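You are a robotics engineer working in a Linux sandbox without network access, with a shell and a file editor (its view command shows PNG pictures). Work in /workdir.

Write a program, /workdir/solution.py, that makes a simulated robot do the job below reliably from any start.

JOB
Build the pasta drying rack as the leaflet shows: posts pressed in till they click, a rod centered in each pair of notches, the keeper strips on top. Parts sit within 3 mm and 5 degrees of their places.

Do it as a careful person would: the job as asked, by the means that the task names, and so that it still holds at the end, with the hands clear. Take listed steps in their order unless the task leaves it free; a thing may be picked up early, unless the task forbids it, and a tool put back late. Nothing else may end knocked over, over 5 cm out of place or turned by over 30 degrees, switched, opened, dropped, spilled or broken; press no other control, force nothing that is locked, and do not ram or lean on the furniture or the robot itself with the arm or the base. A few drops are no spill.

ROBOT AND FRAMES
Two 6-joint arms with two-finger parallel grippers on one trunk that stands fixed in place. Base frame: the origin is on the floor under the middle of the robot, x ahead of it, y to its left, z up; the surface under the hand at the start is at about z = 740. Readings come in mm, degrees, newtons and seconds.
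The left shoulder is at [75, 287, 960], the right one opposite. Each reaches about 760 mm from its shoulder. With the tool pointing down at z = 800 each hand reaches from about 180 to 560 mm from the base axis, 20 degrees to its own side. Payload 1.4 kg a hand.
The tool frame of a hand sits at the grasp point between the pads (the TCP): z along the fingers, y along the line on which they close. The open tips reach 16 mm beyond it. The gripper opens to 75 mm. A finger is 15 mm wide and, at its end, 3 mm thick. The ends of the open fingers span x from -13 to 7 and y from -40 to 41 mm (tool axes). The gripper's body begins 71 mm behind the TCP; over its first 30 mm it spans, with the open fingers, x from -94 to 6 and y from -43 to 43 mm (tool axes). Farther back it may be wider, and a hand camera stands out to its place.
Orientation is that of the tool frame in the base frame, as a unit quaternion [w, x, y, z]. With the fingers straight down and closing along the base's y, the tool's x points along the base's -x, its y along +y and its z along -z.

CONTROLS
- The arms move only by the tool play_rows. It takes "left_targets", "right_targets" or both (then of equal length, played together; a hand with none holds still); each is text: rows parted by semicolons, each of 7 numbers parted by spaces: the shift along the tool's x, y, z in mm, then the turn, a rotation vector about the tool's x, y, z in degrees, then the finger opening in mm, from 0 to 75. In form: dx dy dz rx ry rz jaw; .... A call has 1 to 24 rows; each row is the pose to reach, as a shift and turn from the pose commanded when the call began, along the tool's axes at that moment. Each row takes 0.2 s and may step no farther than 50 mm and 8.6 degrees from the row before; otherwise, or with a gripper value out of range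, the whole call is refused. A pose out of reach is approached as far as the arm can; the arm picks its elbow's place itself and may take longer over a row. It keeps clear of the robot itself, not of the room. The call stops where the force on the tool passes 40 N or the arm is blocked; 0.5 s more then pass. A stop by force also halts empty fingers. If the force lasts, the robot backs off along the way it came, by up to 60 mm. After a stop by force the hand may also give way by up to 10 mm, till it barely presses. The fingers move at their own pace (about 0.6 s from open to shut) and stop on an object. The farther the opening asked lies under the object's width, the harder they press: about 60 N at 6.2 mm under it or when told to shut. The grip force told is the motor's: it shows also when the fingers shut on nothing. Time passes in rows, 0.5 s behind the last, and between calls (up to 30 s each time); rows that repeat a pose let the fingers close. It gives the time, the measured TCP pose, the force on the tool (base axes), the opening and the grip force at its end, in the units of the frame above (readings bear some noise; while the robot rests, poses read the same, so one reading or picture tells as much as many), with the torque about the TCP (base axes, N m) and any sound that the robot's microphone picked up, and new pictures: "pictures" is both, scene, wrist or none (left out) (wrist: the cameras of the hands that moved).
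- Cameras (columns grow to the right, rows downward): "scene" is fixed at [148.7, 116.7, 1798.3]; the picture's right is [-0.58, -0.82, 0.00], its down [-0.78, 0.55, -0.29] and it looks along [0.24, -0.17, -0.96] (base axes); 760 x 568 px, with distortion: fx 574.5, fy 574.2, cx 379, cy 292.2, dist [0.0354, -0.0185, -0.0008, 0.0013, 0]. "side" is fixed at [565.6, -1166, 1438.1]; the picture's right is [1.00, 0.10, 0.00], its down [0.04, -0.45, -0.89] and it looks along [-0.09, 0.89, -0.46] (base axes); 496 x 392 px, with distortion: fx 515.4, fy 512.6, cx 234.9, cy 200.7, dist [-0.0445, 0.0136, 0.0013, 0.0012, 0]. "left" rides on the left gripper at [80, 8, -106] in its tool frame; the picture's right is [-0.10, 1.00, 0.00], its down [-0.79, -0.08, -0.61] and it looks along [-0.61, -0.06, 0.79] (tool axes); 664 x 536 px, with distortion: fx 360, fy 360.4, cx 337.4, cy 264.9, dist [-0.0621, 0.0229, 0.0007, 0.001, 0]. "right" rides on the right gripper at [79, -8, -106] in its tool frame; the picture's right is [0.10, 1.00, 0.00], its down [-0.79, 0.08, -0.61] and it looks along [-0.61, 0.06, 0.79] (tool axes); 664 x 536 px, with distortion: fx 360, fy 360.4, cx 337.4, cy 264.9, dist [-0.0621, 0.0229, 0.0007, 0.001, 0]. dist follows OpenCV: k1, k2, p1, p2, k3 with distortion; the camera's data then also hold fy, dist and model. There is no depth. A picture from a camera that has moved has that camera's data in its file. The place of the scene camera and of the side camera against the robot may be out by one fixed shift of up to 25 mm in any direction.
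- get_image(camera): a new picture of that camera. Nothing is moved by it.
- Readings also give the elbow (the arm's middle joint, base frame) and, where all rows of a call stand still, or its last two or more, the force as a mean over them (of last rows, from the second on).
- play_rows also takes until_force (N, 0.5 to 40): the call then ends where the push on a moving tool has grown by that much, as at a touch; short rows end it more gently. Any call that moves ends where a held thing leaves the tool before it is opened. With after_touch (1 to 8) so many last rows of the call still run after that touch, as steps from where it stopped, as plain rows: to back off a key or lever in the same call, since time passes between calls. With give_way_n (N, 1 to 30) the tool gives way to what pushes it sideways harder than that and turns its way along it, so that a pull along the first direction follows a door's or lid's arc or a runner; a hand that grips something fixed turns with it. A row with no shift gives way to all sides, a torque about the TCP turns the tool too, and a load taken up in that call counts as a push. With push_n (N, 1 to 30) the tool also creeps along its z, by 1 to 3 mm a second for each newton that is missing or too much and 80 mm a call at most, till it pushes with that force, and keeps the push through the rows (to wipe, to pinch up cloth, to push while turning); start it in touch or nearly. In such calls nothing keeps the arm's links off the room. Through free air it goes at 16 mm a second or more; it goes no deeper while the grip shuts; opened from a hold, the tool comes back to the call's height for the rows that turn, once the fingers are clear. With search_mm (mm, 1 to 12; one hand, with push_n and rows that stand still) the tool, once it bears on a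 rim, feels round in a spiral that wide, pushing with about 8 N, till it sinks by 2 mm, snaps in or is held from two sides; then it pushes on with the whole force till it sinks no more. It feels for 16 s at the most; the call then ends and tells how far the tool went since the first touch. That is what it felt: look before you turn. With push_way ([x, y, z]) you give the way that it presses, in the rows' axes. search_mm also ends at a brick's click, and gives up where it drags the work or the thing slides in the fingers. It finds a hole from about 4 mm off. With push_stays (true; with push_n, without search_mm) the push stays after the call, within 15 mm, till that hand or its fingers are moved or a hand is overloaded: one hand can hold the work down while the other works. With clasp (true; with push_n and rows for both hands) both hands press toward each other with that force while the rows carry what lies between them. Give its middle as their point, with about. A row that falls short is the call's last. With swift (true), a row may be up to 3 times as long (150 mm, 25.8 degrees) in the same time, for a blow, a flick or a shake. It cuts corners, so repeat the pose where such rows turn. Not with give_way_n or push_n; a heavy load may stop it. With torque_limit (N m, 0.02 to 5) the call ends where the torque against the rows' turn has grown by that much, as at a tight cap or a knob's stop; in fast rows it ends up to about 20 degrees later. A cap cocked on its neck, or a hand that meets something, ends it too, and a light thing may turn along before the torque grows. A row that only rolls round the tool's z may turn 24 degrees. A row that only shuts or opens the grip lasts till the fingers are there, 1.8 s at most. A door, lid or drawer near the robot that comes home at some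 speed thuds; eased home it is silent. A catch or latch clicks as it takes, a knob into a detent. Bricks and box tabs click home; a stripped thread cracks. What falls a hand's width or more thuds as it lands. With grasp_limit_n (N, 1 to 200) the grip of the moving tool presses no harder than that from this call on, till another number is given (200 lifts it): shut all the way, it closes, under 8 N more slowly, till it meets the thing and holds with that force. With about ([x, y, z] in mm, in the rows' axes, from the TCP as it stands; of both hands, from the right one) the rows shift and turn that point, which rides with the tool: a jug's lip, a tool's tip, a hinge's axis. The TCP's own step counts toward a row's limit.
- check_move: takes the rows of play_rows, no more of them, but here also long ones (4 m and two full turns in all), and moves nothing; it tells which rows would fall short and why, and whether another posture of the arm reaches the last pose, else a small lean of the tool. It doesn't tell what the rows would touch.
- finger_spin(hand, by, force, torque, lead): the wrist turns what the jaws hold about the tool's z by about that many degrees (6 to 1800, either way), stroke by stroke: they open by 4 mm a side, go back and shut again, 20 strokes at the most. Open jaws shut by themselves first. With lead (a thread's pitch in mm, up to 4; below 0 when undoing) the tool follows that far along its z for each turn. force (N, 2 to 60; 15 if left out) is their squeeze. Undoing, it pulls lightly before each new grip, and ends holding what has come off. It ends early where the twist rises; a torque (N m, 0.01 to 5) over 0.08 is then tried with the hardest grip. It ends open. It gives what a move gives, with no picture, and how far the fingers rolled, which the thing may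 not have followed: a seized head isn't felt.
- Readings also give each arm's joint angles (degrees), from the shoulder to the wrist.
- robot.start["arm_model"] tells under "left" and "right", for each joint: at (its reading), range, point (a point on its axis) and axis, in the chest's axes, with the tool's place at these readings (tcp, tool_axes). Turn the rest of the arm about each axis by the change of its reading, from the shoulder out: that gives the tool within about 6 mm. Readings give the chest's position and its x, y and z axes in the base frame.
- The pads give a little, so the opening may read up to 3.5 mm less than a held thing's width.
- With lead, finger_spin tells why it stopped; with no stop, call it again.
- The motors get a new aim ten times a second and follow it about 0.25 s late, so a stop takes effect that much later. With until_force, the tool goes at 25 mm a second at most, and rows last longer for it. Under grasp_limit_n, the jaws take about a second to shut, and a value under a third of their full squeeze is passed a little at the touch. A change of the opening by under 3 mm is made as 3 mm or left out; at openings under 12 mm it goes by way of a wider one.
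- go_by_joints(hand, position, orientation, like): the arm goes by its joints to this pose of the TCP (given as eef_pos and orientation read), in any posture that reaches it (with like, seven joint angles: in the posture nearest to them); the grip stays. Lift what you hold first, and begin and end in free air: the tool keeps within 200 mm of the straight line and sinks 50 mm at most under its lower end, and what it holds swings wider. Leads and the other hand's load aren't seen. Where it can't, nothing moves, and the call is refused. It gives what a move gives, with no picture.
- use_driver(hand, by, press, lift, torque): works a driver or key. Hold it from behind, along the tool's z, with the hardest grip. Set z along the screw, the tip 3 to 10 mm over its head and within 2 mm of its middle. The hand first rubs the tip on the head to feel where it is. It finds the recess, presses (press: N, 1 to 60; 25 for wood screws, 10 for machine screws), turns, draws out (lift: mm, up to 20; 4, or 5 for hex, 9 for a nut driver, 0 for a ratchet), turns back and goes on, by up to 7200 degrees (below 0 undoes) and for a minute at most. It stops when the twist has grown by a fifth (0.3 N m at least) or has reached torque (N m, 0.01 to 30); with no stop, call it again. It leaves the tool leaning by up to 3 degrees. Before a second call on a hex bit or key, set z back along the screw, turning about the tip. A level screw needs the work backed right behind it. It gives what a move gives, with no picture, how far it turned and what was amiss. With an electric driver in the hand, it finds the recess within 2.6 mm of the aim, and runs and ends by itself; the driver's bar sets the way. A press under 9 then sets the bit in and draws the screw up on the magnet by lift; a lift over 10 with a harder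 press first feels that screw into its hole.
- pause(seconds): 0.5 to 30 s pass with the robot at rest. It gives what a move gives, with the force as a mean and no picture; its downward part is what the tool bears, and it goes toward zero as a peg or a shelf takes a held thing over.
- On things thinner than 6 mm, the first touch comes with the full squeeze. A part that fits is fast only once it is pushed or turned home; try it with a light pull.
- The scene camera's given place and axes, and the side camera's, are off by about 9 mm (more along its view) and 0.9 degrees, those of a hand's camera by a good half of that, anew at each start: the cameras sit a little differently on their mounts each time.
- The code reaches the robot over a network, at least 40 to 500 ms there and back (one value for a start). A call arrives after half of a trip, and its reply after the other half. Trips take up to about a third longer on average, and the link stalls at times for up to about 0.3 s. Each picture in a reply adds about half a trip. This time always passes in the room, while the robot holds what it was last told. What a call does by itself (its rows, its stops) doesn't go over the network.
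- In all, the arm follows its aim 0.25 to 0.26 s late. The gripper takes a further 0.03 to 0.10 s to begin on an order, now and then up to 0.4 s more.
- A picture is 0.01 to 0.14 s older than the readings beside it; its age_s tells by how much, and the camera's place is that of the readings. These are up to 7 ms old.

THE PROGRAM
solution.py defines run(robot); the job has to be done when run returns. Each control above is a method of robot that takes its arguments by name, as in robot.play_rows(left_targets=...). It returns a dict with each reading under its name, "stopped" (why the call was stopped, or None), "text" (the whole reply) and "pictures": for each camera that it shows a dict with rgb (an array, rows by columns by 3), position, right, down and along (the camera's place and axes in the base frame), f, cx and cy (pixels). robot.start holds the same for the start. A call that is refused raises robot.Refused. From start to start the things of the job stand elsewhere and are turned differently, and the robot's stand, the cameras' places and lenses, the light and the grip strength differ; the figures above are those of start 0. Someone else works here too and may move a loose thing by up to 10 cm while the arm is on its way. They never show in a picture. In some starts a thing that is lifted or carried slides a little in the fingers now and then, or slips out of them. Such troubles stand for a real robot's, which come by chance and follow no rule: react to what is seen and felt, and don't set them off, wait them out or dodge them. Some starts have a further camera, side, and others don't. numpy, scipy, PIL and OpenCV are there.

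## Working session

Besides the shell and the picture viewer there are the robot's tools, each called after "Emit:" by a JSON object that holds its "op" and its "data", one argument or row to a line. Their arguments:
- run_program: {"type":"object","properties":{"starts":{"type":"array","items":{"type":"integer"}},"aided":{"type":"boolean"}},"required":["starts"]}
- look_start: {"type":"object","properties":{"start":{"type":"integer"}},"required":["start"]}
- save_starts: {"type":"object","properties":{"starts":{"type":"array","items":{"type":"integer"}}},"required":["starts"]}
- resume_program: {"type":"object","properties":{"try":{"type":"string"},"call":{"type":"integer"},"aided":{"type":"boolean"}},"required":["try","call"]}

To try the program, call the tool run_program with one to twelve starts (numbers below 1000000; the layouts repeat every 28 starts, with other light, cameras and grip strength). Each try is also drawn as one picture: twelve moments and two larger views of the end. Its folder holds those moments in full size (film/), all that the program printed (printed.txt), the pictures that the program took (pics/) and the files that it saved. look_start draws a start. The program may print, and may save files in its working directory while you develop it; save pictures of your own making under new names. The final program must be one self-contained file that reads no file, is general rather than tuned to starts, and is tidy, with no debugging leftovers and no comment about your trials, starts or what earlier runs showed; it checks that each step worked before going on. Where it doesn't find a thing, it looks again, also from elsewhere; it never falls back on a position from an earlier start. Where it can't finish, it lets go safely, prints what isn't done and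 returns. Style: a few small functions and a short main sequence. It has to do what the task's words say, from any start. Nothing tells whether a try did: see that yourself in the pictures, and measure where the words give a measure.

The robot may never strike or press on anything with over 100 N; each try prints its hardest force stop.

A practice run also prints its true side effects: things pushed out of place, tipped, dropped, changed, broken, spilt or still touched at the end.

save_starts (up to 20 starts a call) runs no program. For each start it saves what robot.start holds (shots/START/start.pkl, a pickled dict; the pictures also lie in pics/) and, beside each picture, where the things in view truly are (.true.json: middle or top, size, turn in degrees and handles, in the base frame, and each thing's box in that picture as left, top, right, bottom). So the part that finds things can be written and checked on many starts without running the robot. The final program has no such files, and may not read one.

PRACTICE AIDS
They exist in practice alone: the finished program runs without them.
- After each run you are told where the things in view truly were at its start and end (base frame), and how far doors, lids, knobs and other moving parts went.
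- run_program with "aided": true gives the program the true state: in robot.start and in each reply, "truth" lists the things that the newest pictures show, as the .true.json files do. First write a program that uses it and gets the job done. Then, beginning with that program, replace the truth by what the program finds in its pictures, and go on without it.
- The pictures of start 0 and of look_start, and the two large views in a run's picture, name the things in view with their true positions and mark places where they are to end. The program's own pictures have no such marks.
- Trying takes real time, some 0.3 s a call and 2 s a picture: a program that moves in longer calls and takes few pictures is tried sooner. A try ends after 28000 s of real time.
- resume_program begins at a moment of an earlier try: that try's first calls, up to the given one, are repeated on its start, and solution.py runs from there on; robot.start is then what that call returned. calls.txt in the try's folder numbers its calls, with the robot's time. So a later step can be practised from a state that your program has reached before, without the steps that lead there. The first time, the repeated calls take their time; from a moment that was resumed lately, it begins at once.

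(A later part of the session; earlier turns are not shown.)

Emit:
{"op": "run_program", "data": {
  "starts": [160,161,162,163,164,165,166,167,168,169,170,171]
}}

```text
start 160: the program ran to its end; ended at 1618 s after 782 calls; force stops 0; side effects: none; picture: runs/028_start160/film.png
truly, at the start (base frame, mm): pasta rack base middle [467.0, 36.0, 753.0], turned -91.0 degrees; notched rail middle [321.0, 66.0, 751.0], turned -89.0 degrees; keeper strip middle [563.0, -227.0, 746.0], turned 178.0 degrees; notched rail middle [253.0, -29.0, 751.0], turned -82.0 degrees; keeper strip middle [441.0, -280.0, 746.0], turned 0.0 degrees; drying rod middle [334.0, 413.0, 758.0], turned -98.0 degrees; drying rod middle [369.0, 408.0, 758.0], turned -98.0 degrees; drying rod middle [404.0, 403.0, 758.0], turned -98.0 degrees; drying rod middle [438.0, 398.0, 758.0], turned -98.0 degrees; drying rod middle [471.0, 394.0, 758.0], turned -98.0 degrees; drying rod middle [508.0, 388.0, 758.0], turned -98.0 degrees; drying rod middle [542.0, 383.0, 758.0], turned -98.0 degrees; drying rod middle [574.0, 379.0, 758.0], turned -98.0 degrees; drying rod middle [611.0, 373.0, 758.0], turned -98.0 degrees; rack post middle [302.0, -415.0, 872.0], turned -75.0 degrees; rack post middle [356.0, -403.0, 872.0], turned -73.0 degrees
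truly, at the end (base frame, mm): pasta rack base middle [345.0, 33.0, 753.0], turned -91.0 degrees; notched rail middle [283.0, 34.0, 968.0], turned -91.0 degrees; keeper strip middle [407.0, 31.0, 985.0], turned -91.0 degrees; notched rail middle [406.0, 32.0, 968.0], turned -91.0 degrees; keeper strip middle [283.0, 33.0, 985.0], turned 89.0 degrees; drying rod middle [345.0, 1.0, 972.0], turned 179.0 degrees; drying rod middle [343.0, -63.0, 972.0], turned 179.0 degrees; drying rod middle [342.0, -95.0, 972.0], turned 179.0 degrees; drying rod middle [345.0, -32.0, 972.0], turned 179.0 degrees; drying rod middle [345.0, 32.0, 972.0], turned 179.0 degrees; drying rod middle [346.0, 65.0, 972.0], turned 179.0 degrees; drying rod middle [347.0, 97.0, 973.0], turned 179.0 degrees; drying rod middle [346.0, 128.0, 972.0], turned 179.0 degrees; drying rod middle [347.0, 160.0, 973.0], turned 179.0 degrees; rack post middle [409.0, 192.0, 875.0], turned 43.0 degrees; rack post middle [405.0, -128.0, 875.0], turned 11.0 degrees
The rack is built. | troubles 1 real 2101 cpu 286

start 161: the program ran to its end; ended at 1445 s after 750 calls; force stops 0; side effects: none; picture: runs/028_start161/film.png
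truly, at the start (base frame, mm): pasta rack base middle [525.0, -24.0, 753.0], turned -90.0 degrees; notched rail middle [361.0, -67.0, 751.0], turned -97.0 degrees; keeper strip middle [477.0, -280.0, 746.0], turned 1.0 degrees; notched rail middle [292.0, -56.0, 751.0], turned -92.0 degrees; keeper strip middle [519.0, -330.0, 746.0], turned 2.0 degrees; drying rod middle [344.0, 276.0, 758.0], turned -65.0 degrees; drying rod middle [376.0, 291.0, 758.0], turned -65.0 degrees; drying rod middle [408.0, 305.0, 758.0], turned -65.0 degrees; drying rod middle [439.0, 320.0, 758.0], turned -65.0 degrees; drying rod middle [469.0, 333.0, 758.0], turned -65.0 degrees; drying rod middle [503.0, 349.0, 758.0], turned -65.0 degrees; drying rod middle [535.0, 363.0, 758.0], turned -65.0 degrees; drying rod middle [565.0, 377.0, 758.0], turned -65.0 degrees; drying rod middle [599.0, 392.0, 758.0], turned -65.0 degrees; rack post middle [311.0, -416.0, 872.0], turned -119.0 degrees; rack post middle [372.0, -451.0, 872.0], turned -119.0 degrees
truly, at the end (base frame, mm): pasta rack base middle [354.0, -24.0, 753.0], turned -90.0 degrees; notched rail middle [415.0, -24.0, 968.0], turned -90.0 degrees; keeper strip middle [291.0, -24.0, 985.0], turned 90.0 degrees; notched rail middle [292.0, -24.0, 968.0], turned -90.0 degrees; keeper strip middle [416.0, -23.0, 985.0], turned 90.0 degrees; drying rod middle [354.0, -24.0, 972.0], turned 1.0 degrees; drying rod middle [354.0, -120.0, 972.0], turned 0.0 degrees; drying rod middle [356.0, -152.0, 972.0], turned 0.0 degrees; drying rod middle [354.0, -88.0, 972.0], turned 1.0 degrees; drying rod middle [355.0, -56.0, 972.0], turned 0.0 degrees; drying rod middle [354.0, 8.0, 972.0], turned 0.0 degrees; drying rod middle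 [354.0, 40.0, 973.0], turned 0.0 degrees; drying rod middle [353.0, 72.0, 973.0], turned 0.0 degrees; drying rod middle [353.0, 104.0, 972.0], turned 0.0 degrees; rack post middle [417.0, -184.0, 875.0], turned -70.0 degrees; rack post middle [293.0, -184.0, 875.0], turned -72.0 degrees
The rack is built. | troubles 0 real 1878 cpu 223

start 162: the program ran to its end; ended at 1517 s after 787 calls; force stops 0; side effects: none; picture: runs/028_start162/film.png
truly, at the start (base frame, mm): pasta rack base middle [479.0, 139.0, 753.0], turned -90.0 degrees; notched rail middle [356.0, 108.0, 751.0], turned -89.0 degrees; keeper strip middle [483.0, -124.0, 746.0], turned -3.0 degrees; notched rail middle [291.0, 100.0, 751.0], turned -97.0 degrees; keeper strip middle [449.0, -183.0, 746.0], turned 4.0 degrees; drying rod middle [282.0, 482.0, 758.0], turned -88.0 degrees; drying rod middle [317.0, 483.0, 758.0], turned -88.0 degrees; drying rod middle [352.0, 484.0, 758.0], turned -88.0 degrees; drying rod middle [387.0, 485.0, 758.0], turned -88.0 degrees; drying rod middle [420.0, 486.0, 758.0], turned -88.0 degrees; drying rod middle [457.0, 487.0, 758.0], turned -88.0 degrees; drying rod middle [492.0, 488.0, 758.0], turned -88.0 degrees; drying rod middle [525.0, 489.0, 758.0], turned -88.0 degrees; drying rod middle [562.0, 490.0, 758.0], turned -88.0 degrees; rack post middle [448.0, -260.0, 872.0], turned -96.0 degrees; rack post middle [517.0, -267.0, 872.0], turned -96.0 degrees
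truly, at the end (base frame, mm): pasta rack base middle [348.0, 138.0, 753.0], turned -89.0 degrees; notched rail middle [285.0, 137.0, 968.0], turned -89.0 degrees; keeper strip middle [409.0, 139.0, 985.0], turned 91.0 degrees; notched rail middle [410.0, 138.0, 968.0], turned -89.0 degrees; keeper strip middle [285.0, 137.0, 985.0], turned 91.0 degrees; drying rod middle [347.0, 234.0, 972.0], turned -180.0 degrees; drying rod middle [348.0, 106.0, 973.0], turned -180.0 degrees; drying rod middle [349.0, 10.0, 972.0], turned -180.0 degrees; drying rod middle [348.0, 41.0, 972.0], turned -180.0 degrees; drying rod middle [349.0, 74.0, 972.0], turned -180.0 degrees; drying rod middle [348.0, 138.0, 973.0], turned -180.0 degrees; drying rod middle [347.0, 170.0, 972.0], turned -179.0 degrees; drying rod middle [347.0, 202.0, 972.0], turned -180.0 degrees; drying rod middle [345.0, 266.0, 973.0], turned -180.0 degrees; rack post middle [284.0, 297.0, 875.0], turned -73.0 degrees; rack post middle [287.0, -23.0, 875.0], turned -60.0 degrees
The rack is built. | troubles 0 real 2009 cpu 240

start 163: the program ran to its end; ended at 1436 s after 772 calls; force stops 0; side effects: none; picture: runs/028_start163/film.png
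truly, at the start (base frame, mm): pasta rack base middle [461.0, 135.0, 753.0], turned 90.0 degrees; notched rail middle [296.0, 167.0, 751.0], turned -90.0 degrees; keeper strip middle [426.0, -74.0, 746.0], turned 0.0 degrees; notched rail middle [235.0, 163.0, 751.0], turned -92.0 degrees; keeper strip middle [597.0, -283.0, 746.0], turned -4.0 degrees; drying rod middle [248.0, 479.0, 758.0], turned -92.0 degrees; drying rod middle [283.0, 478.0, 758.0], turned -92.0 degrees; drying rod middle [318.0, 476.0, 758.0], turned -92.0 degrees; drying rod middle [353.0, 475.0, 758.0], turned -92.0 degrees; drying rod middle [386.0, 474.0, 758.0], turned -92.0 degrees; drying rod middle [423.0, 473.0, 758.0], turned -92.0 degrees; drying rod middle [458.0, 472.0, 758.0], turned -92.0 degrees; drying rod middle [490.0, 471.0, 758.0], turned -92.0 degrees; drying rod middle [528.0, 470.0, 758.0], turned -92.0 degrees; rack post middle [400.0, -203.0, 872.0], turned -80.0 degrees; rack post middle [469.0, -190.0, 872.0], turned -80.0 degrees
truly, at the end (base frame, mm): pasta rack base middle [350.0, 153.0, 753.0], turned 91.0 degrees; notched rail middle [412.0, 153.0, 968.0], turned -89.0 degrees; keeper strip middle [288.0, 153.0, 985.0], turned 91.0 degrees; notched rail middle [287.0, 153.0, 968.0], turned -89.0 degrees; keeper strip middle [411.0, 154.0, 985.0], turned 91.0 degrees; drying rod middle [348.0, 249.0, 972.0], turned -180.0 degrees; drying rod middle [349.0, 217.0, 973.0], turned -180.0 degrees; drying rod middle [350.0, 89.0, 972.0], turned -180.0 degrees; drying rod middle [351.0, 25.0, 972.0], turned -179.0 degrees; drying rod middle [351.0, 57.0, 972.0], turned -180.0 degrees; drying rod middle [349.0, 281.0, 972.0], turned -179.0 degrees; drying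 rod middle [350.0, 121.0, 973.0], turned -180.0 degrees; drying rod middle [350.0, 153.0, 973.0], turned -180.0 degrees; drying rod middle [349.0, 185.0, 972.0], turned -180.0 degrees; rack post middle [286.0, 312.0, 875.0], turned -54.0 degrees; rack post middle [289.0, -8.0, 875.0], turned -53.0 degrees
The rack is built. | troubles 1 real 1953 cpu 250

start 164: the program ran to its end; ended at 1424 s after 819 calls; force stops 0; side effects: none; picture: runs/028_start164/film.png
truly, at the start (base frame, mm): pasta rack base middle [463.0, 156.0, 753.0], turned -81.0 degrees; notched rail middle [293.0, 164.0, 751.0], turned -88.0 degrees; keeper strip middle [439.0, -71.0, 746.0], turned 0.0 degrees; notched rail middle [236.0, 180.0, 751.0], turned -88.0 degrees; keeper strip middle [401.0, -114.0, 746.0], turned -1.0 degrees; drying rod middle [305.0, 484.0, 758.0], turned -90.0 degrees; drying rod middle [340.0, 484.0, 758.0], turned -90.0 degrees; drying rod middle [375.0, 484.0, 758.0], turned -90.0 degrees; drying rod middle [410.0, 484.0, 758.0], turned -90.0 degrees; drying rod middle [443.0, 484.0, 758.0], turned -90.0 degrees; drying rod middle [480.0, 483.0, 758.0], turned -90.0 degrees; drying rod middle [515.0, 483.0, 758.0], turned -90.0 degrees; drying rod middle [548.0, 483.0, 758.0], turned -90.0 degrees; drying rod middle [585.0, 483.0, 758.0], turned -90.0 degrees; rack post middle [386.0, -223.0, 872.0], turned -108.0 degrees; rack post middle [453.0, -244.0, 872.0], turned -108.0 degrees
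truly, at the end (base frame, mm): pasta rack base middle [365.0, 168.0, 753.0], turned -91.0 degrees; notched rail middle [426.0, 168.0, 968.0], turned -91.0 degrees; keeper strip middle [427.0, 168.0, 985.0], turned -91.0 degrees; notched rail middle [303.0, 169.0, 968.0], turned -91.0 degrees; keeper strip middle [302.0, 169.0, 985.0], turned 89.0 degrees; drying rod middle [366.0, 264.0, 972.0], turned 179.0 degrees; drying rod middle [363.0, 73.0, 972.0], turned 179.0 degrees; drying rod middle [362.0, 40.0, 972.0], turned 179.0 degrees; drying rod middle [365.0, 169.0, 972.0], turned 180.0 degrees; drying rod middle [368.0, 296.0, 972.0], turned 179.0 degrees; drying rod middle [364.0, 104.0, 972.0], turned 179.0 degrees; drying rod middle [364.0, 137.0, 972.0], turned 179.0 degrees; drying rod middle [364.0, 201.0, 972.0], turned 179.0 degrees; drying rod middle [364.0, 233.0, 973.0], turned 179.0 degrees; rack post middle [305.0, 329.0, 875.0], turned -92.0 degrees; rack post middle [300.0, 9.0, 875.0], turned -88.0 degrees
The rack is built. | troubles 3 real 2032 cpu 322

start 165: the program ran to its end; ended at 1418 s after 832 calls; force stops 0; side effects: none; picture: runs/028_start165/film.png
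truly, at the start (base frame, mm): pasta rack base middle [462.0, 159.0, 753.0], turned -83.0 degrees; notched rail middle [281.0, 216.0, 751.0], turned -91.0 degrees; keeper strip middle [440.0, -81.0, 746.0], turned 0.0 degrees; notched rail middle [227.0, 267.0, 751.0], turned -90.0 degrees; keeper strip middle [422.0, -332.0, 746.0], turned 171.0 degrees; drying rod middle [321.0, 538.0, 758.0], turned -93.0 degrees; drying rod middle [356.0, 536.0, 758.0], turned -93.0 degrees; drying rod middle [391.0, 534.0, 758.0], turned -93.0 degrees; drying rod middle [425.0, 532.0, 758.0], turned -93.0 degrees; drying rod middle [458.0, 530.0, 758.0], turned -93.0 degrees; drying rod middle [495.0, 528.0, 758.0], turned -93.0 degrees; drying rod middle [530.0, 526.0, 758.0], turned -93.0 degrees; drying rod middle [563.0, 524.0, 758.0], turned -93.0 degrees; drying rod middle [600.0, 522.0, 758.0], turned -93.0 degrees; rack post middle [433.0, -223.0, 872.0], turned -83.0 degrees; rack post middle [502.0, -214.0, 872.0], turned -83.0 degrees
truly, at the end (base frame, mm): pasta rack base middle [343.0, 157.0, 753.0], turned -89.0 degrees; notched rail middle [405.0, 159.0, 968.0], turned -89.0 degrees; keeper strip middle [406.0, 159.0, 985.0], turned -89.0 degrees; notched rail middle [281.0, 155.0, 968.0], turned -89.0 degrees; keeper strip middle [281.0, 156.0, 985.0], turned -88.0 degrees; drying rod middle [346.0, 93.0, 972.0], turned -178.0 degrees; drying rod middle [347.0, 29.0, 972.0], turned -178.0 degrees; drying rod middle [346.0, 61.0, 972.0], turned -179.0 degrees; drying rod middle [342.0, 125.0, 972.0], turned -178.0 degrees; drying rod middle [344.0, 157.0, 973.0], turned -179.0 degrees; drying rod middle [342.0, 189.0, 972.0], turned -178.0 degrees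; drying rod middle [342.0, 221.0, 972.0], turned -179.0 degrees; drying rod middle [340.0, 253.0, 973.0], turned -179.0 degrees; drying rod middle [340.0, 285.0, 972.0], turned -179.0 degrees; rack post middle [278.0, 315.0, 875.0], turned 3.0 degrees; rack post middle [285.0, -5.0, 875.0], turned -57.0 degrees
The rack is built. | troubles 1 real 2040 cpu 297

start 166: the program ran to its end; ended at 1252 s after 757 calls; force stops 0; side effects: none; picture: runs/028_start166/film.png
truly, at the start (base frame, mm): pasta rack base middle [498.0, 52.0, 753.0], turned -86.0 degrees; notched rail middle [350.0, 94.0, 751.0], turned -87.0 degrees; keeper strip middle [499.0, -178.0, 746.0], turned -5.0 degrees; notched rail middle [286.0, 60.0, 751.0], turned -93.0 degrees; keeper strip middle [573.0, -410.0, 746.0], turned 3.0 degrees; drying rod middle [309.0, 481.0, 758.0], turned -105.0 degrees; drying rod middle [343.0, 472.0, 758.0], turned -105.0 degrees; drying rod middle [377.0, 463.0, 758.0], turned -105.0 degrees; drying rod middle [411.0, 454.0, 758.0], turned -105.0 degrees; drying rod middle [442.0, 445.0, 758.0], turned -105.0 degrees; drying rod middle [478.0, 435.0, 758.0], turned -105.0 degrees; drying rod middle [512.0, 426.0, 758.0], turned -105.0 degrees; drying rod middle [543.0, 418.0, 758.0], turned -105.0 degrees; drying rod middle [579.0, 408.0, 758.0], turned -105.0 degrees; rack post middle [299.0, -269.0, 872.0], turned -105.0 degrees; rack post middle [367.0, -287.0, 872.0], turned -105.0 degrees
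truly, at the end (base frame, mm): pasta rack base middle [346.0, 72.0, 753.0], turned -91.0 degrees; notched rail middle [408.0, 70.0, 968.0], turned -91.0 degrees; keeper strip middle [284.0, 73.0, 985.0], turned 89.0 degrees; notched rail middle [284.0, 73.0, 968.0], turned -91.0 degrees; keeper strip middle [408.0, 70.0, 985.0], turned 89.0 degrees; drying rod middle [347.0, 135.0, 973.0], turned 179.0 degrees; drying rod middle [346.0, 71.0, 972.0], turned 179.0 degrees; drying rod middle [344.0, -25.0, 972.0], turned 179.0 degrees; drying rod middle [344.0, -56.0, 972.0], turned 179.0 degrees; drying rod middle [344.0, 8.0, 972.0], turned 179.0 degrees; drying rod middle [345.0, 39.0, 973.0], turned 179.0 degrees; drying rod middle [346.0, 103.0, 973.0], turned 179.0 degrees; drying rod middle [349.0, 168.0, 973.0], turned 179.0 degrees; drying rod middle [349.0, 200.0, 972.0], turned 179.0 degrees; rack post middle [411.0, 231.0, 875.0], turned -74.0 degrees; rack post middle [404.0, -89.0, 875.0], turned -81.0 degrees
The rack is built. | troubles 0 real 1762 cpu 226

start 167: the program ran to its end; ended at 1196 s after 739 calls; force stops 0; side effects: none; picture: runs/028_start167/film.png
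truly, at the start (base frame, mm): pasta rack base middle [481.0, 24.0, 753.0], turned -92.0 degrees; notched rail middle [350.0, 53.0, 751.0], turned -91.0 degrees; keeper strip middle [495.0, -232.0, 746.0], turned 0.0 degrees; notched rail middle [302.0, 28.0, 751.0], turned -91.0 degrees; keeper strip middle [457.0, -281.0, 746.0], turned 3.0 degrees; drying rod middle [312.0, 360.0, 758.0], turned -91.0 degrees; drying rod middle [347.0, 359.0, 758.0], turned -91.0 degrees; drying rod middle [382.0, 358.0, 758.0], turned -91.0 degrees; drying rod middle [417.0, 358.0, 758.0], turned -91.0 degrees; drying rod middle [450.0, 357.0, 758.0], turned -91.0 degrees; drying rod middle [487.0, 357.0, 758.0], turned -91.0 degrees; drying rod middle [522.0, 356.0, 758.0], turned -91.0 degrees; drying rod middle [555.0, 356.0, 758.0], turned -91.0 degrees; drying rod middle [592.0, 355.0, 758.0], turned -91.0 degrees; rack post middle [428.0, -443.0, 872.0], turned -69.0 degrees; rack post middle [493.0, -417.0, 872.0], turned -69.0 degrees
truly, at the end (base frame, mm): pasta rack base middle [354.0, 25.0, 753.0], turned -91.0 degrees; notched rail middle [292.0, 27.0, 968.0], turned -91.0 degrees; keeper strip middle [416.0, 23.0, 985.0], turned 89.0 degrees; notched rail middle [416.0, 24.0, 968.0], turned -91.0 degrees; keeper strip middle [292.0, 27.0, 985.0], turned 89.0 degrees; drying rod middle [354.0, 25.0, 972.0], turned 179.0 degrees; drying rod middle [353.0, -71.0, 972.0], turned 178.0 degrees; drying rod middle [351.0, -103.0, 972.0], turned 179.0 degrees; drying rod middle [353.0, -7.0, 972.0], turned 178.0 degrees; drying rod middle [353.0, -38.0, 972.0], turned 179.0 degrees; drying rod middle [354.0, 57.0, 973.0], turned 179.0 degrees; drying rod middle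 [355.0, 89.0, 972.0], turned 178.0 degrees; drying rod middle [357.0, 121.0, 972.0], turned 179.0 degrees; drying rod middle [357.0, 153.0, 973.0], turned 179.0 degrees; rack post middle [288.0, -133.0, 875.0], turned -19.0 degrees; rack post middle [420.0, 184.0, 875.0], turned 7.0 degrees
The rack is built. | troubles 0 real 1684 cpu 227

start 168: the program ran to its end; ended at 1580 s after 756 calls; force stops 0; side effects: none; picture: runs/028_start168/film.png
truly, at the start (base frame, mm): pasta rack base middle [441.0, -9.0, 753.0], turned 85.0 degrees; notched rail middle [291.0, -6.0, 751.0], turned -92.0 degrees; keeper strip middle [420.0, -237.0, 746.0], turned 0.0 degrees; notched rail middle [219.0, 4.0, 751.0], turned -89.0 degrees; keeper strip middle [526.0, -304.0, 746.0], turned 2.0 degrees; drying rod middle [288.0, 343.0, 758.0], turned -93.0 degrees; drying rod middle [323.0, 341.0, 758.0], turned -93.0 degrees; drying rod middle [358.0, 339.0, 758.0], turned -93.0 degrees; drying rod middle [393.0, 337.0, 758.0], turned -93.0 degrees; drying rod middle [426.0, 335.0, 758.0], turned -93.0 degrees; drying rod middle [463.0, 333.0, 758.0], turned -93.0 degrees; drying rod middle [498.0, 331.0, 758.0], turned -93.0 degrees; drying rod middle [531.0, 329.0, 758.0], turned -93.0 degrees; drying rod middle [568.0, 327.0, 758.0], turned -93.0 degrees; rack post middle [308.0, -410.0, 872.0], turned -96.0 degrees; rack post middle [378.0, -417.0, 872.0], turned -96.0 degrees
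truly, at the end (base frame, mm): pasta rack base middle [344.0, 0.0, 753.0], turned 90.0 degrees; notched rail middle [282.0, 1.0, 968.0], turned -90.0 degrees; keeper strip middle [283.0, 1.0, 985.0], turned 90.0 degrees; notched rail middle [406.0, 0.0, 968.0], turned -90.0 degrees; keeper strip middle [406.0, 0.0, 985.0], turned 90.0 degrees; drying rod middle [345.0, 64.0, 973.0], turned 180.0 degrees; drying rod middle [344.0, -32.0, 972.0], turned 180.0 degrees; drying rod middle [344.0, -128.0, 972.0], turned 180.0 degrees; drying rod middle [343.0, -96.0, 972.0], turned 180.0 degrees; drying rod middle [344.0, -64.0, 972.0], turned 180.0 degrees; drying rod middle [344.0, 0.0, 972.0], turned 180.0 degrees; drying rod middle [345.0, 33.0, 973.0], turned 180.0 degrees; drying rod middle [344.0, 97.0, 972.0], turned 180.0 degrees; drying rod middle [345.0, 129.0, 972.0], turned 180.0 degrees; rack post middle [406.0, -160.0, 875.0], turned -49.0 degrees; rack post middle [282.0, -160.0, 875.0], turned -38.0 degrees
The rack is built. | troubles 0 real 2019 cpu 235

start 169: the program ran to its end; ended at 1433 s after 719 calls; force stops 0; side effects: none; picture: runs/028_start169/film.png
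truly, at the start (base frame, mm): pasta rack base middle [443.0, 60.0, 753.0], turned -89.0 degrees; notched rail middle [315.0, 38.0, 751.0], turned -89.0 degrees; keeper strip middle [399.0, -185.0, 746.0], turned -2.0 degrees; notched rail middle [241.0, 37.0, 751.0], turned -90.0 degrees; keeper strip middle [477.0, -275.0, 746.0], turned -7.0 degrees; drying rod middle [233.0, 422.0, 758.0], turned -85.0 degrees; drying rod middle [268.0, 426.0, 758.0], turned -85.0 degrees; drying rod middle [303.0, 429.0, 758.0], turned -85.0 degrees; drying rod middle [338.0, 432.0, 758.0], turned -85.0 degrees; drying rod middle [370.0, 435.0, 758.0], turned -85.0 degrees; drying rod middle [407.0, 438.0, 758.0], turned -85.0 degrees; drying rod middle [442.0, 442.0, 758.0], turned -85.0 degrees; drying rod middle [475.0, 445.0, 758.0], turned -85.0 degrees; drying rod middle [512.0, 448.0, 758.0], turned -85.0 degrees; rack post middle [266.0, -367.0, 872.0], turned -95.0 degrees; rack post middle [336.0, -373.0, 872.0], turned -95.0 degrees
truly, at the end (base frame, mm): pasta rack base middle [365.0, 59.0, 753.0], turned -89.0 degrees; notched rail middle [427.0, 60.0, 968.0], turned -89.0 degrees; keeper strip middle [303.0, 59.0, 985.0], turned 91.0 degrees; notched rail middle [303.0, 58.0, 968.0], turned -89.0 degrees; keeper strip middle [427.0, 60.0, 985.0], turned 91.0 degrees; drying rod middle [362.0, 187.0, 972.0], turned -179.0 degrees; drying rod middle [363.0, 155.0, 972.0], turned -179.0 degrees; drying rod middle [363.0, 123.0, 972.0], turned -179.0 degrees; drying rod middle [366.0, -70.0, 972.0], turned -179.0 degrees; drying rod middle [366.0, -37.0, 972.0], turned -179.0 degrees; drying rod middle [366.0, -5.0, 972.0], turned -179.0 degrees; drying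 rod middle [365.0, 26.0, 972.0], turned -179.0 degrees; drying rod middle [365.0, 59.0, 972.0], turned -179.0 degrees; drying rod middle [364.0, 91.0, 972.0], turned -179.0 degrees; rack post middle [429.0, -100.0, 875.0], turned -58.0 degrees; rack post middle [424.0, 220.0, 875.0], turned 21.0 degrees
The rack is built. | troubles 0 real 1865 cpu 224

start 170: the program ran to its end; ended at 1605 s after 870 calls; force stops 0; side effects: none; picture: runs/028_start170/film.png
truly, at the start (base frame, mm): pasta rack base middle [516.0, 125.0, 753.0], turned -83.0 degrees; notched rail middle [366.0, 84.0, 751.0], turned 88.0 degrees; keeper strip middle [466.0, -129.0, 746.0], turned 1.0 degrees; notched rail middle [312.0, 130.0, 751.0], turned -92.0 degrees; keeper strip middle [470.0, -177.0, 746.0], turned -1.0 degrees; drying rod middle [306.0, 511.0, 758.0], turned -98.0 degrees; drying rod middle [341.0, 505.0, 758.0], turned -98.0 degrees; drying rod middle [376.0, 500.0, 758.0], turned -98.0 degrees; drying rod middle [410.0, 495.0, 758.0], turned -98.0 degrees; drying rod middle [442.0, 490.0, 758.0], turned -98.0 degrees; drying rod middle [479.0, 485.0, 758.0], turned -98.0 degrees; drying rod middle [514.0, 480.0, 758.0], turned -98.0 degrees; drying rod middle [546.0, 475.0, 758.0], turned -98.0 degrees; drying rod middle [583.0, 470.0, 758.0], turned -98.0 degrees; rack post middle [352.0, -261.0, 872.0], turned -108.0 degrees; rack post middle [419.0, -282.0, 872.0], turned -108.0 degrees
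truly, at the end (base frame, mm): pasta rack base middle [343.0, 124.0, 753.0], turned -88.0 degrees; notched rail middle [405.0, 126.0, 968.0], turned 92.0 degrees; keeper strip middle [405.0, 127.0, 985.0], turned 92.0 degrees; notched rail middle [281.0, 122.0, 968.0], turned -88.0 degrees; keeper strip middle [281.0, 121.0, 985.0], turned 92.0 degrees; drying rod middle [343.0, 123.0, 973.0], turned -178.0 degrees; drying rod middle [346.0, 28.0, 972.0], turned -178.0 degrees; drying rod middle [348.0, -4.0, 972.0], turned -178.0 degrees; drying rod middle [344.0, 59.0, 972.0], turned -178.0 degrees; drying rod middle [344.0, 91.0, 973.0], turned -178.0 degrees; drying rod middle [341.0, 155.0, 973.0], turned -178.0 degrees; drying rod middle [341.0, 188.0, 972.0], turned -178.0 degrees; drying rod middle [340.0, 220.0, 972.0], turned -178.0 degrees; drying rod middle [339.0, 252.0, 972.0], turned -178.0 degrees; rack post middle [275.0, 281.0, 875.0], turned -20.0 degrees; rack post middle [411.0, -34.0, 875.0], turned -68.0 degrees
The rack is built. | troubles 0 real 2138 cpu 270

start 171: the program ran to its end; ended at 1240 s after 746 calls; force stops 0; side effects: none; picture: runs/028_start171/film.png
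truly, at the start (base frame, mm): pasta rack base middle [543.0, 66.0, 753.0], turned -84.0 degrees; notched rail middle [399.0, 37.0, 751.0], turned -90.0 degrees; keeper strip middle [503.0, -180.0, 746.0], turned 1.0 degrees; notched rail middle [342.0, 84.0, 751.0], turned -92.0 degrees; keeper strip middle [566.0, -272.0, 746.0], turned -3.0 degrees; drying rod middle [340.0, 423.0, 758.0], turned -92.0 degrees; drying rod middle [375.0, 422.0, 758.0], turned -92.0 degrees; drying rod middle [410.0, 421.0, 758.0], turned -92.0 degrees; drying rod middle [445.0, 420.0, 758.0], turned -92.0 degrees; drying rod middle [478.0, 419.0, 758.0], turned -92.0 degrees; drying rod middle [515.0, 418.0, 758.0], turned -92.0 degrees; drying rod middle [550.0, 417.0, 758.0], turned -92.0 degrees; drying rod middle [583.0, 416.0, 758.0], turned -92.0 degrees; drying rod middle [620.0, 415.0, 758.0], turned -92.0 degrees; rack post middle [482.0, -352.0, 872.0], turned -100.0 degrees; rack post middle [551.0, -364.0, 872.0], turned -100.0 degrees
truly, at the end (base frame, mm): pasta rack base middle [383.0, 68.0, 753.0], turned -89.0 degrees; notched rail middle [321.0, 66.0, 968.0], turned -89.0 degrees; keeper strip middle [320.0, 67.0, 985.0], turned 91.0 degrees; notched rail middle [445.0, 69.0, 968.0], turned -89.0 degrees; keeper strip middle [445.0, 70.0, 985.0], turned 91.0 degrees; drying rod middle [384.0, 4.0, 972.0], turned -179.0 degrees; drying rod middle [387.0, -61.0, 972.0], turned -179.0 degrees; drying rod middle [386.0, -28.0, 972.0], turned -179.0 degrees; drying rod middle [384.0, 35.0, 972.0], turned -179.0 degrees; drying rod middle [383.0, 67.0, 973.0], turned -179.0 degrees; drying rod middle [382.0, 100.0, 972.0], turned -179.0 degrees; drying rod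 middle [381.0, 131.0, 972.0], turned -179.0 degrees; drying rod middle [381.0, 163.0, 972.0], turned -179.0 degrees; drying rod middle [381.0, 196.0, 972.0], turned -179.0 degrees; rack post middle [317.0, 227.0, 875.0], turned -12.0 degrees; rack post middle [324.0, -93.0, 875.0], turned -69.0 degrees
The rack is built. | troubles 0 real 1747 cpu 223
```

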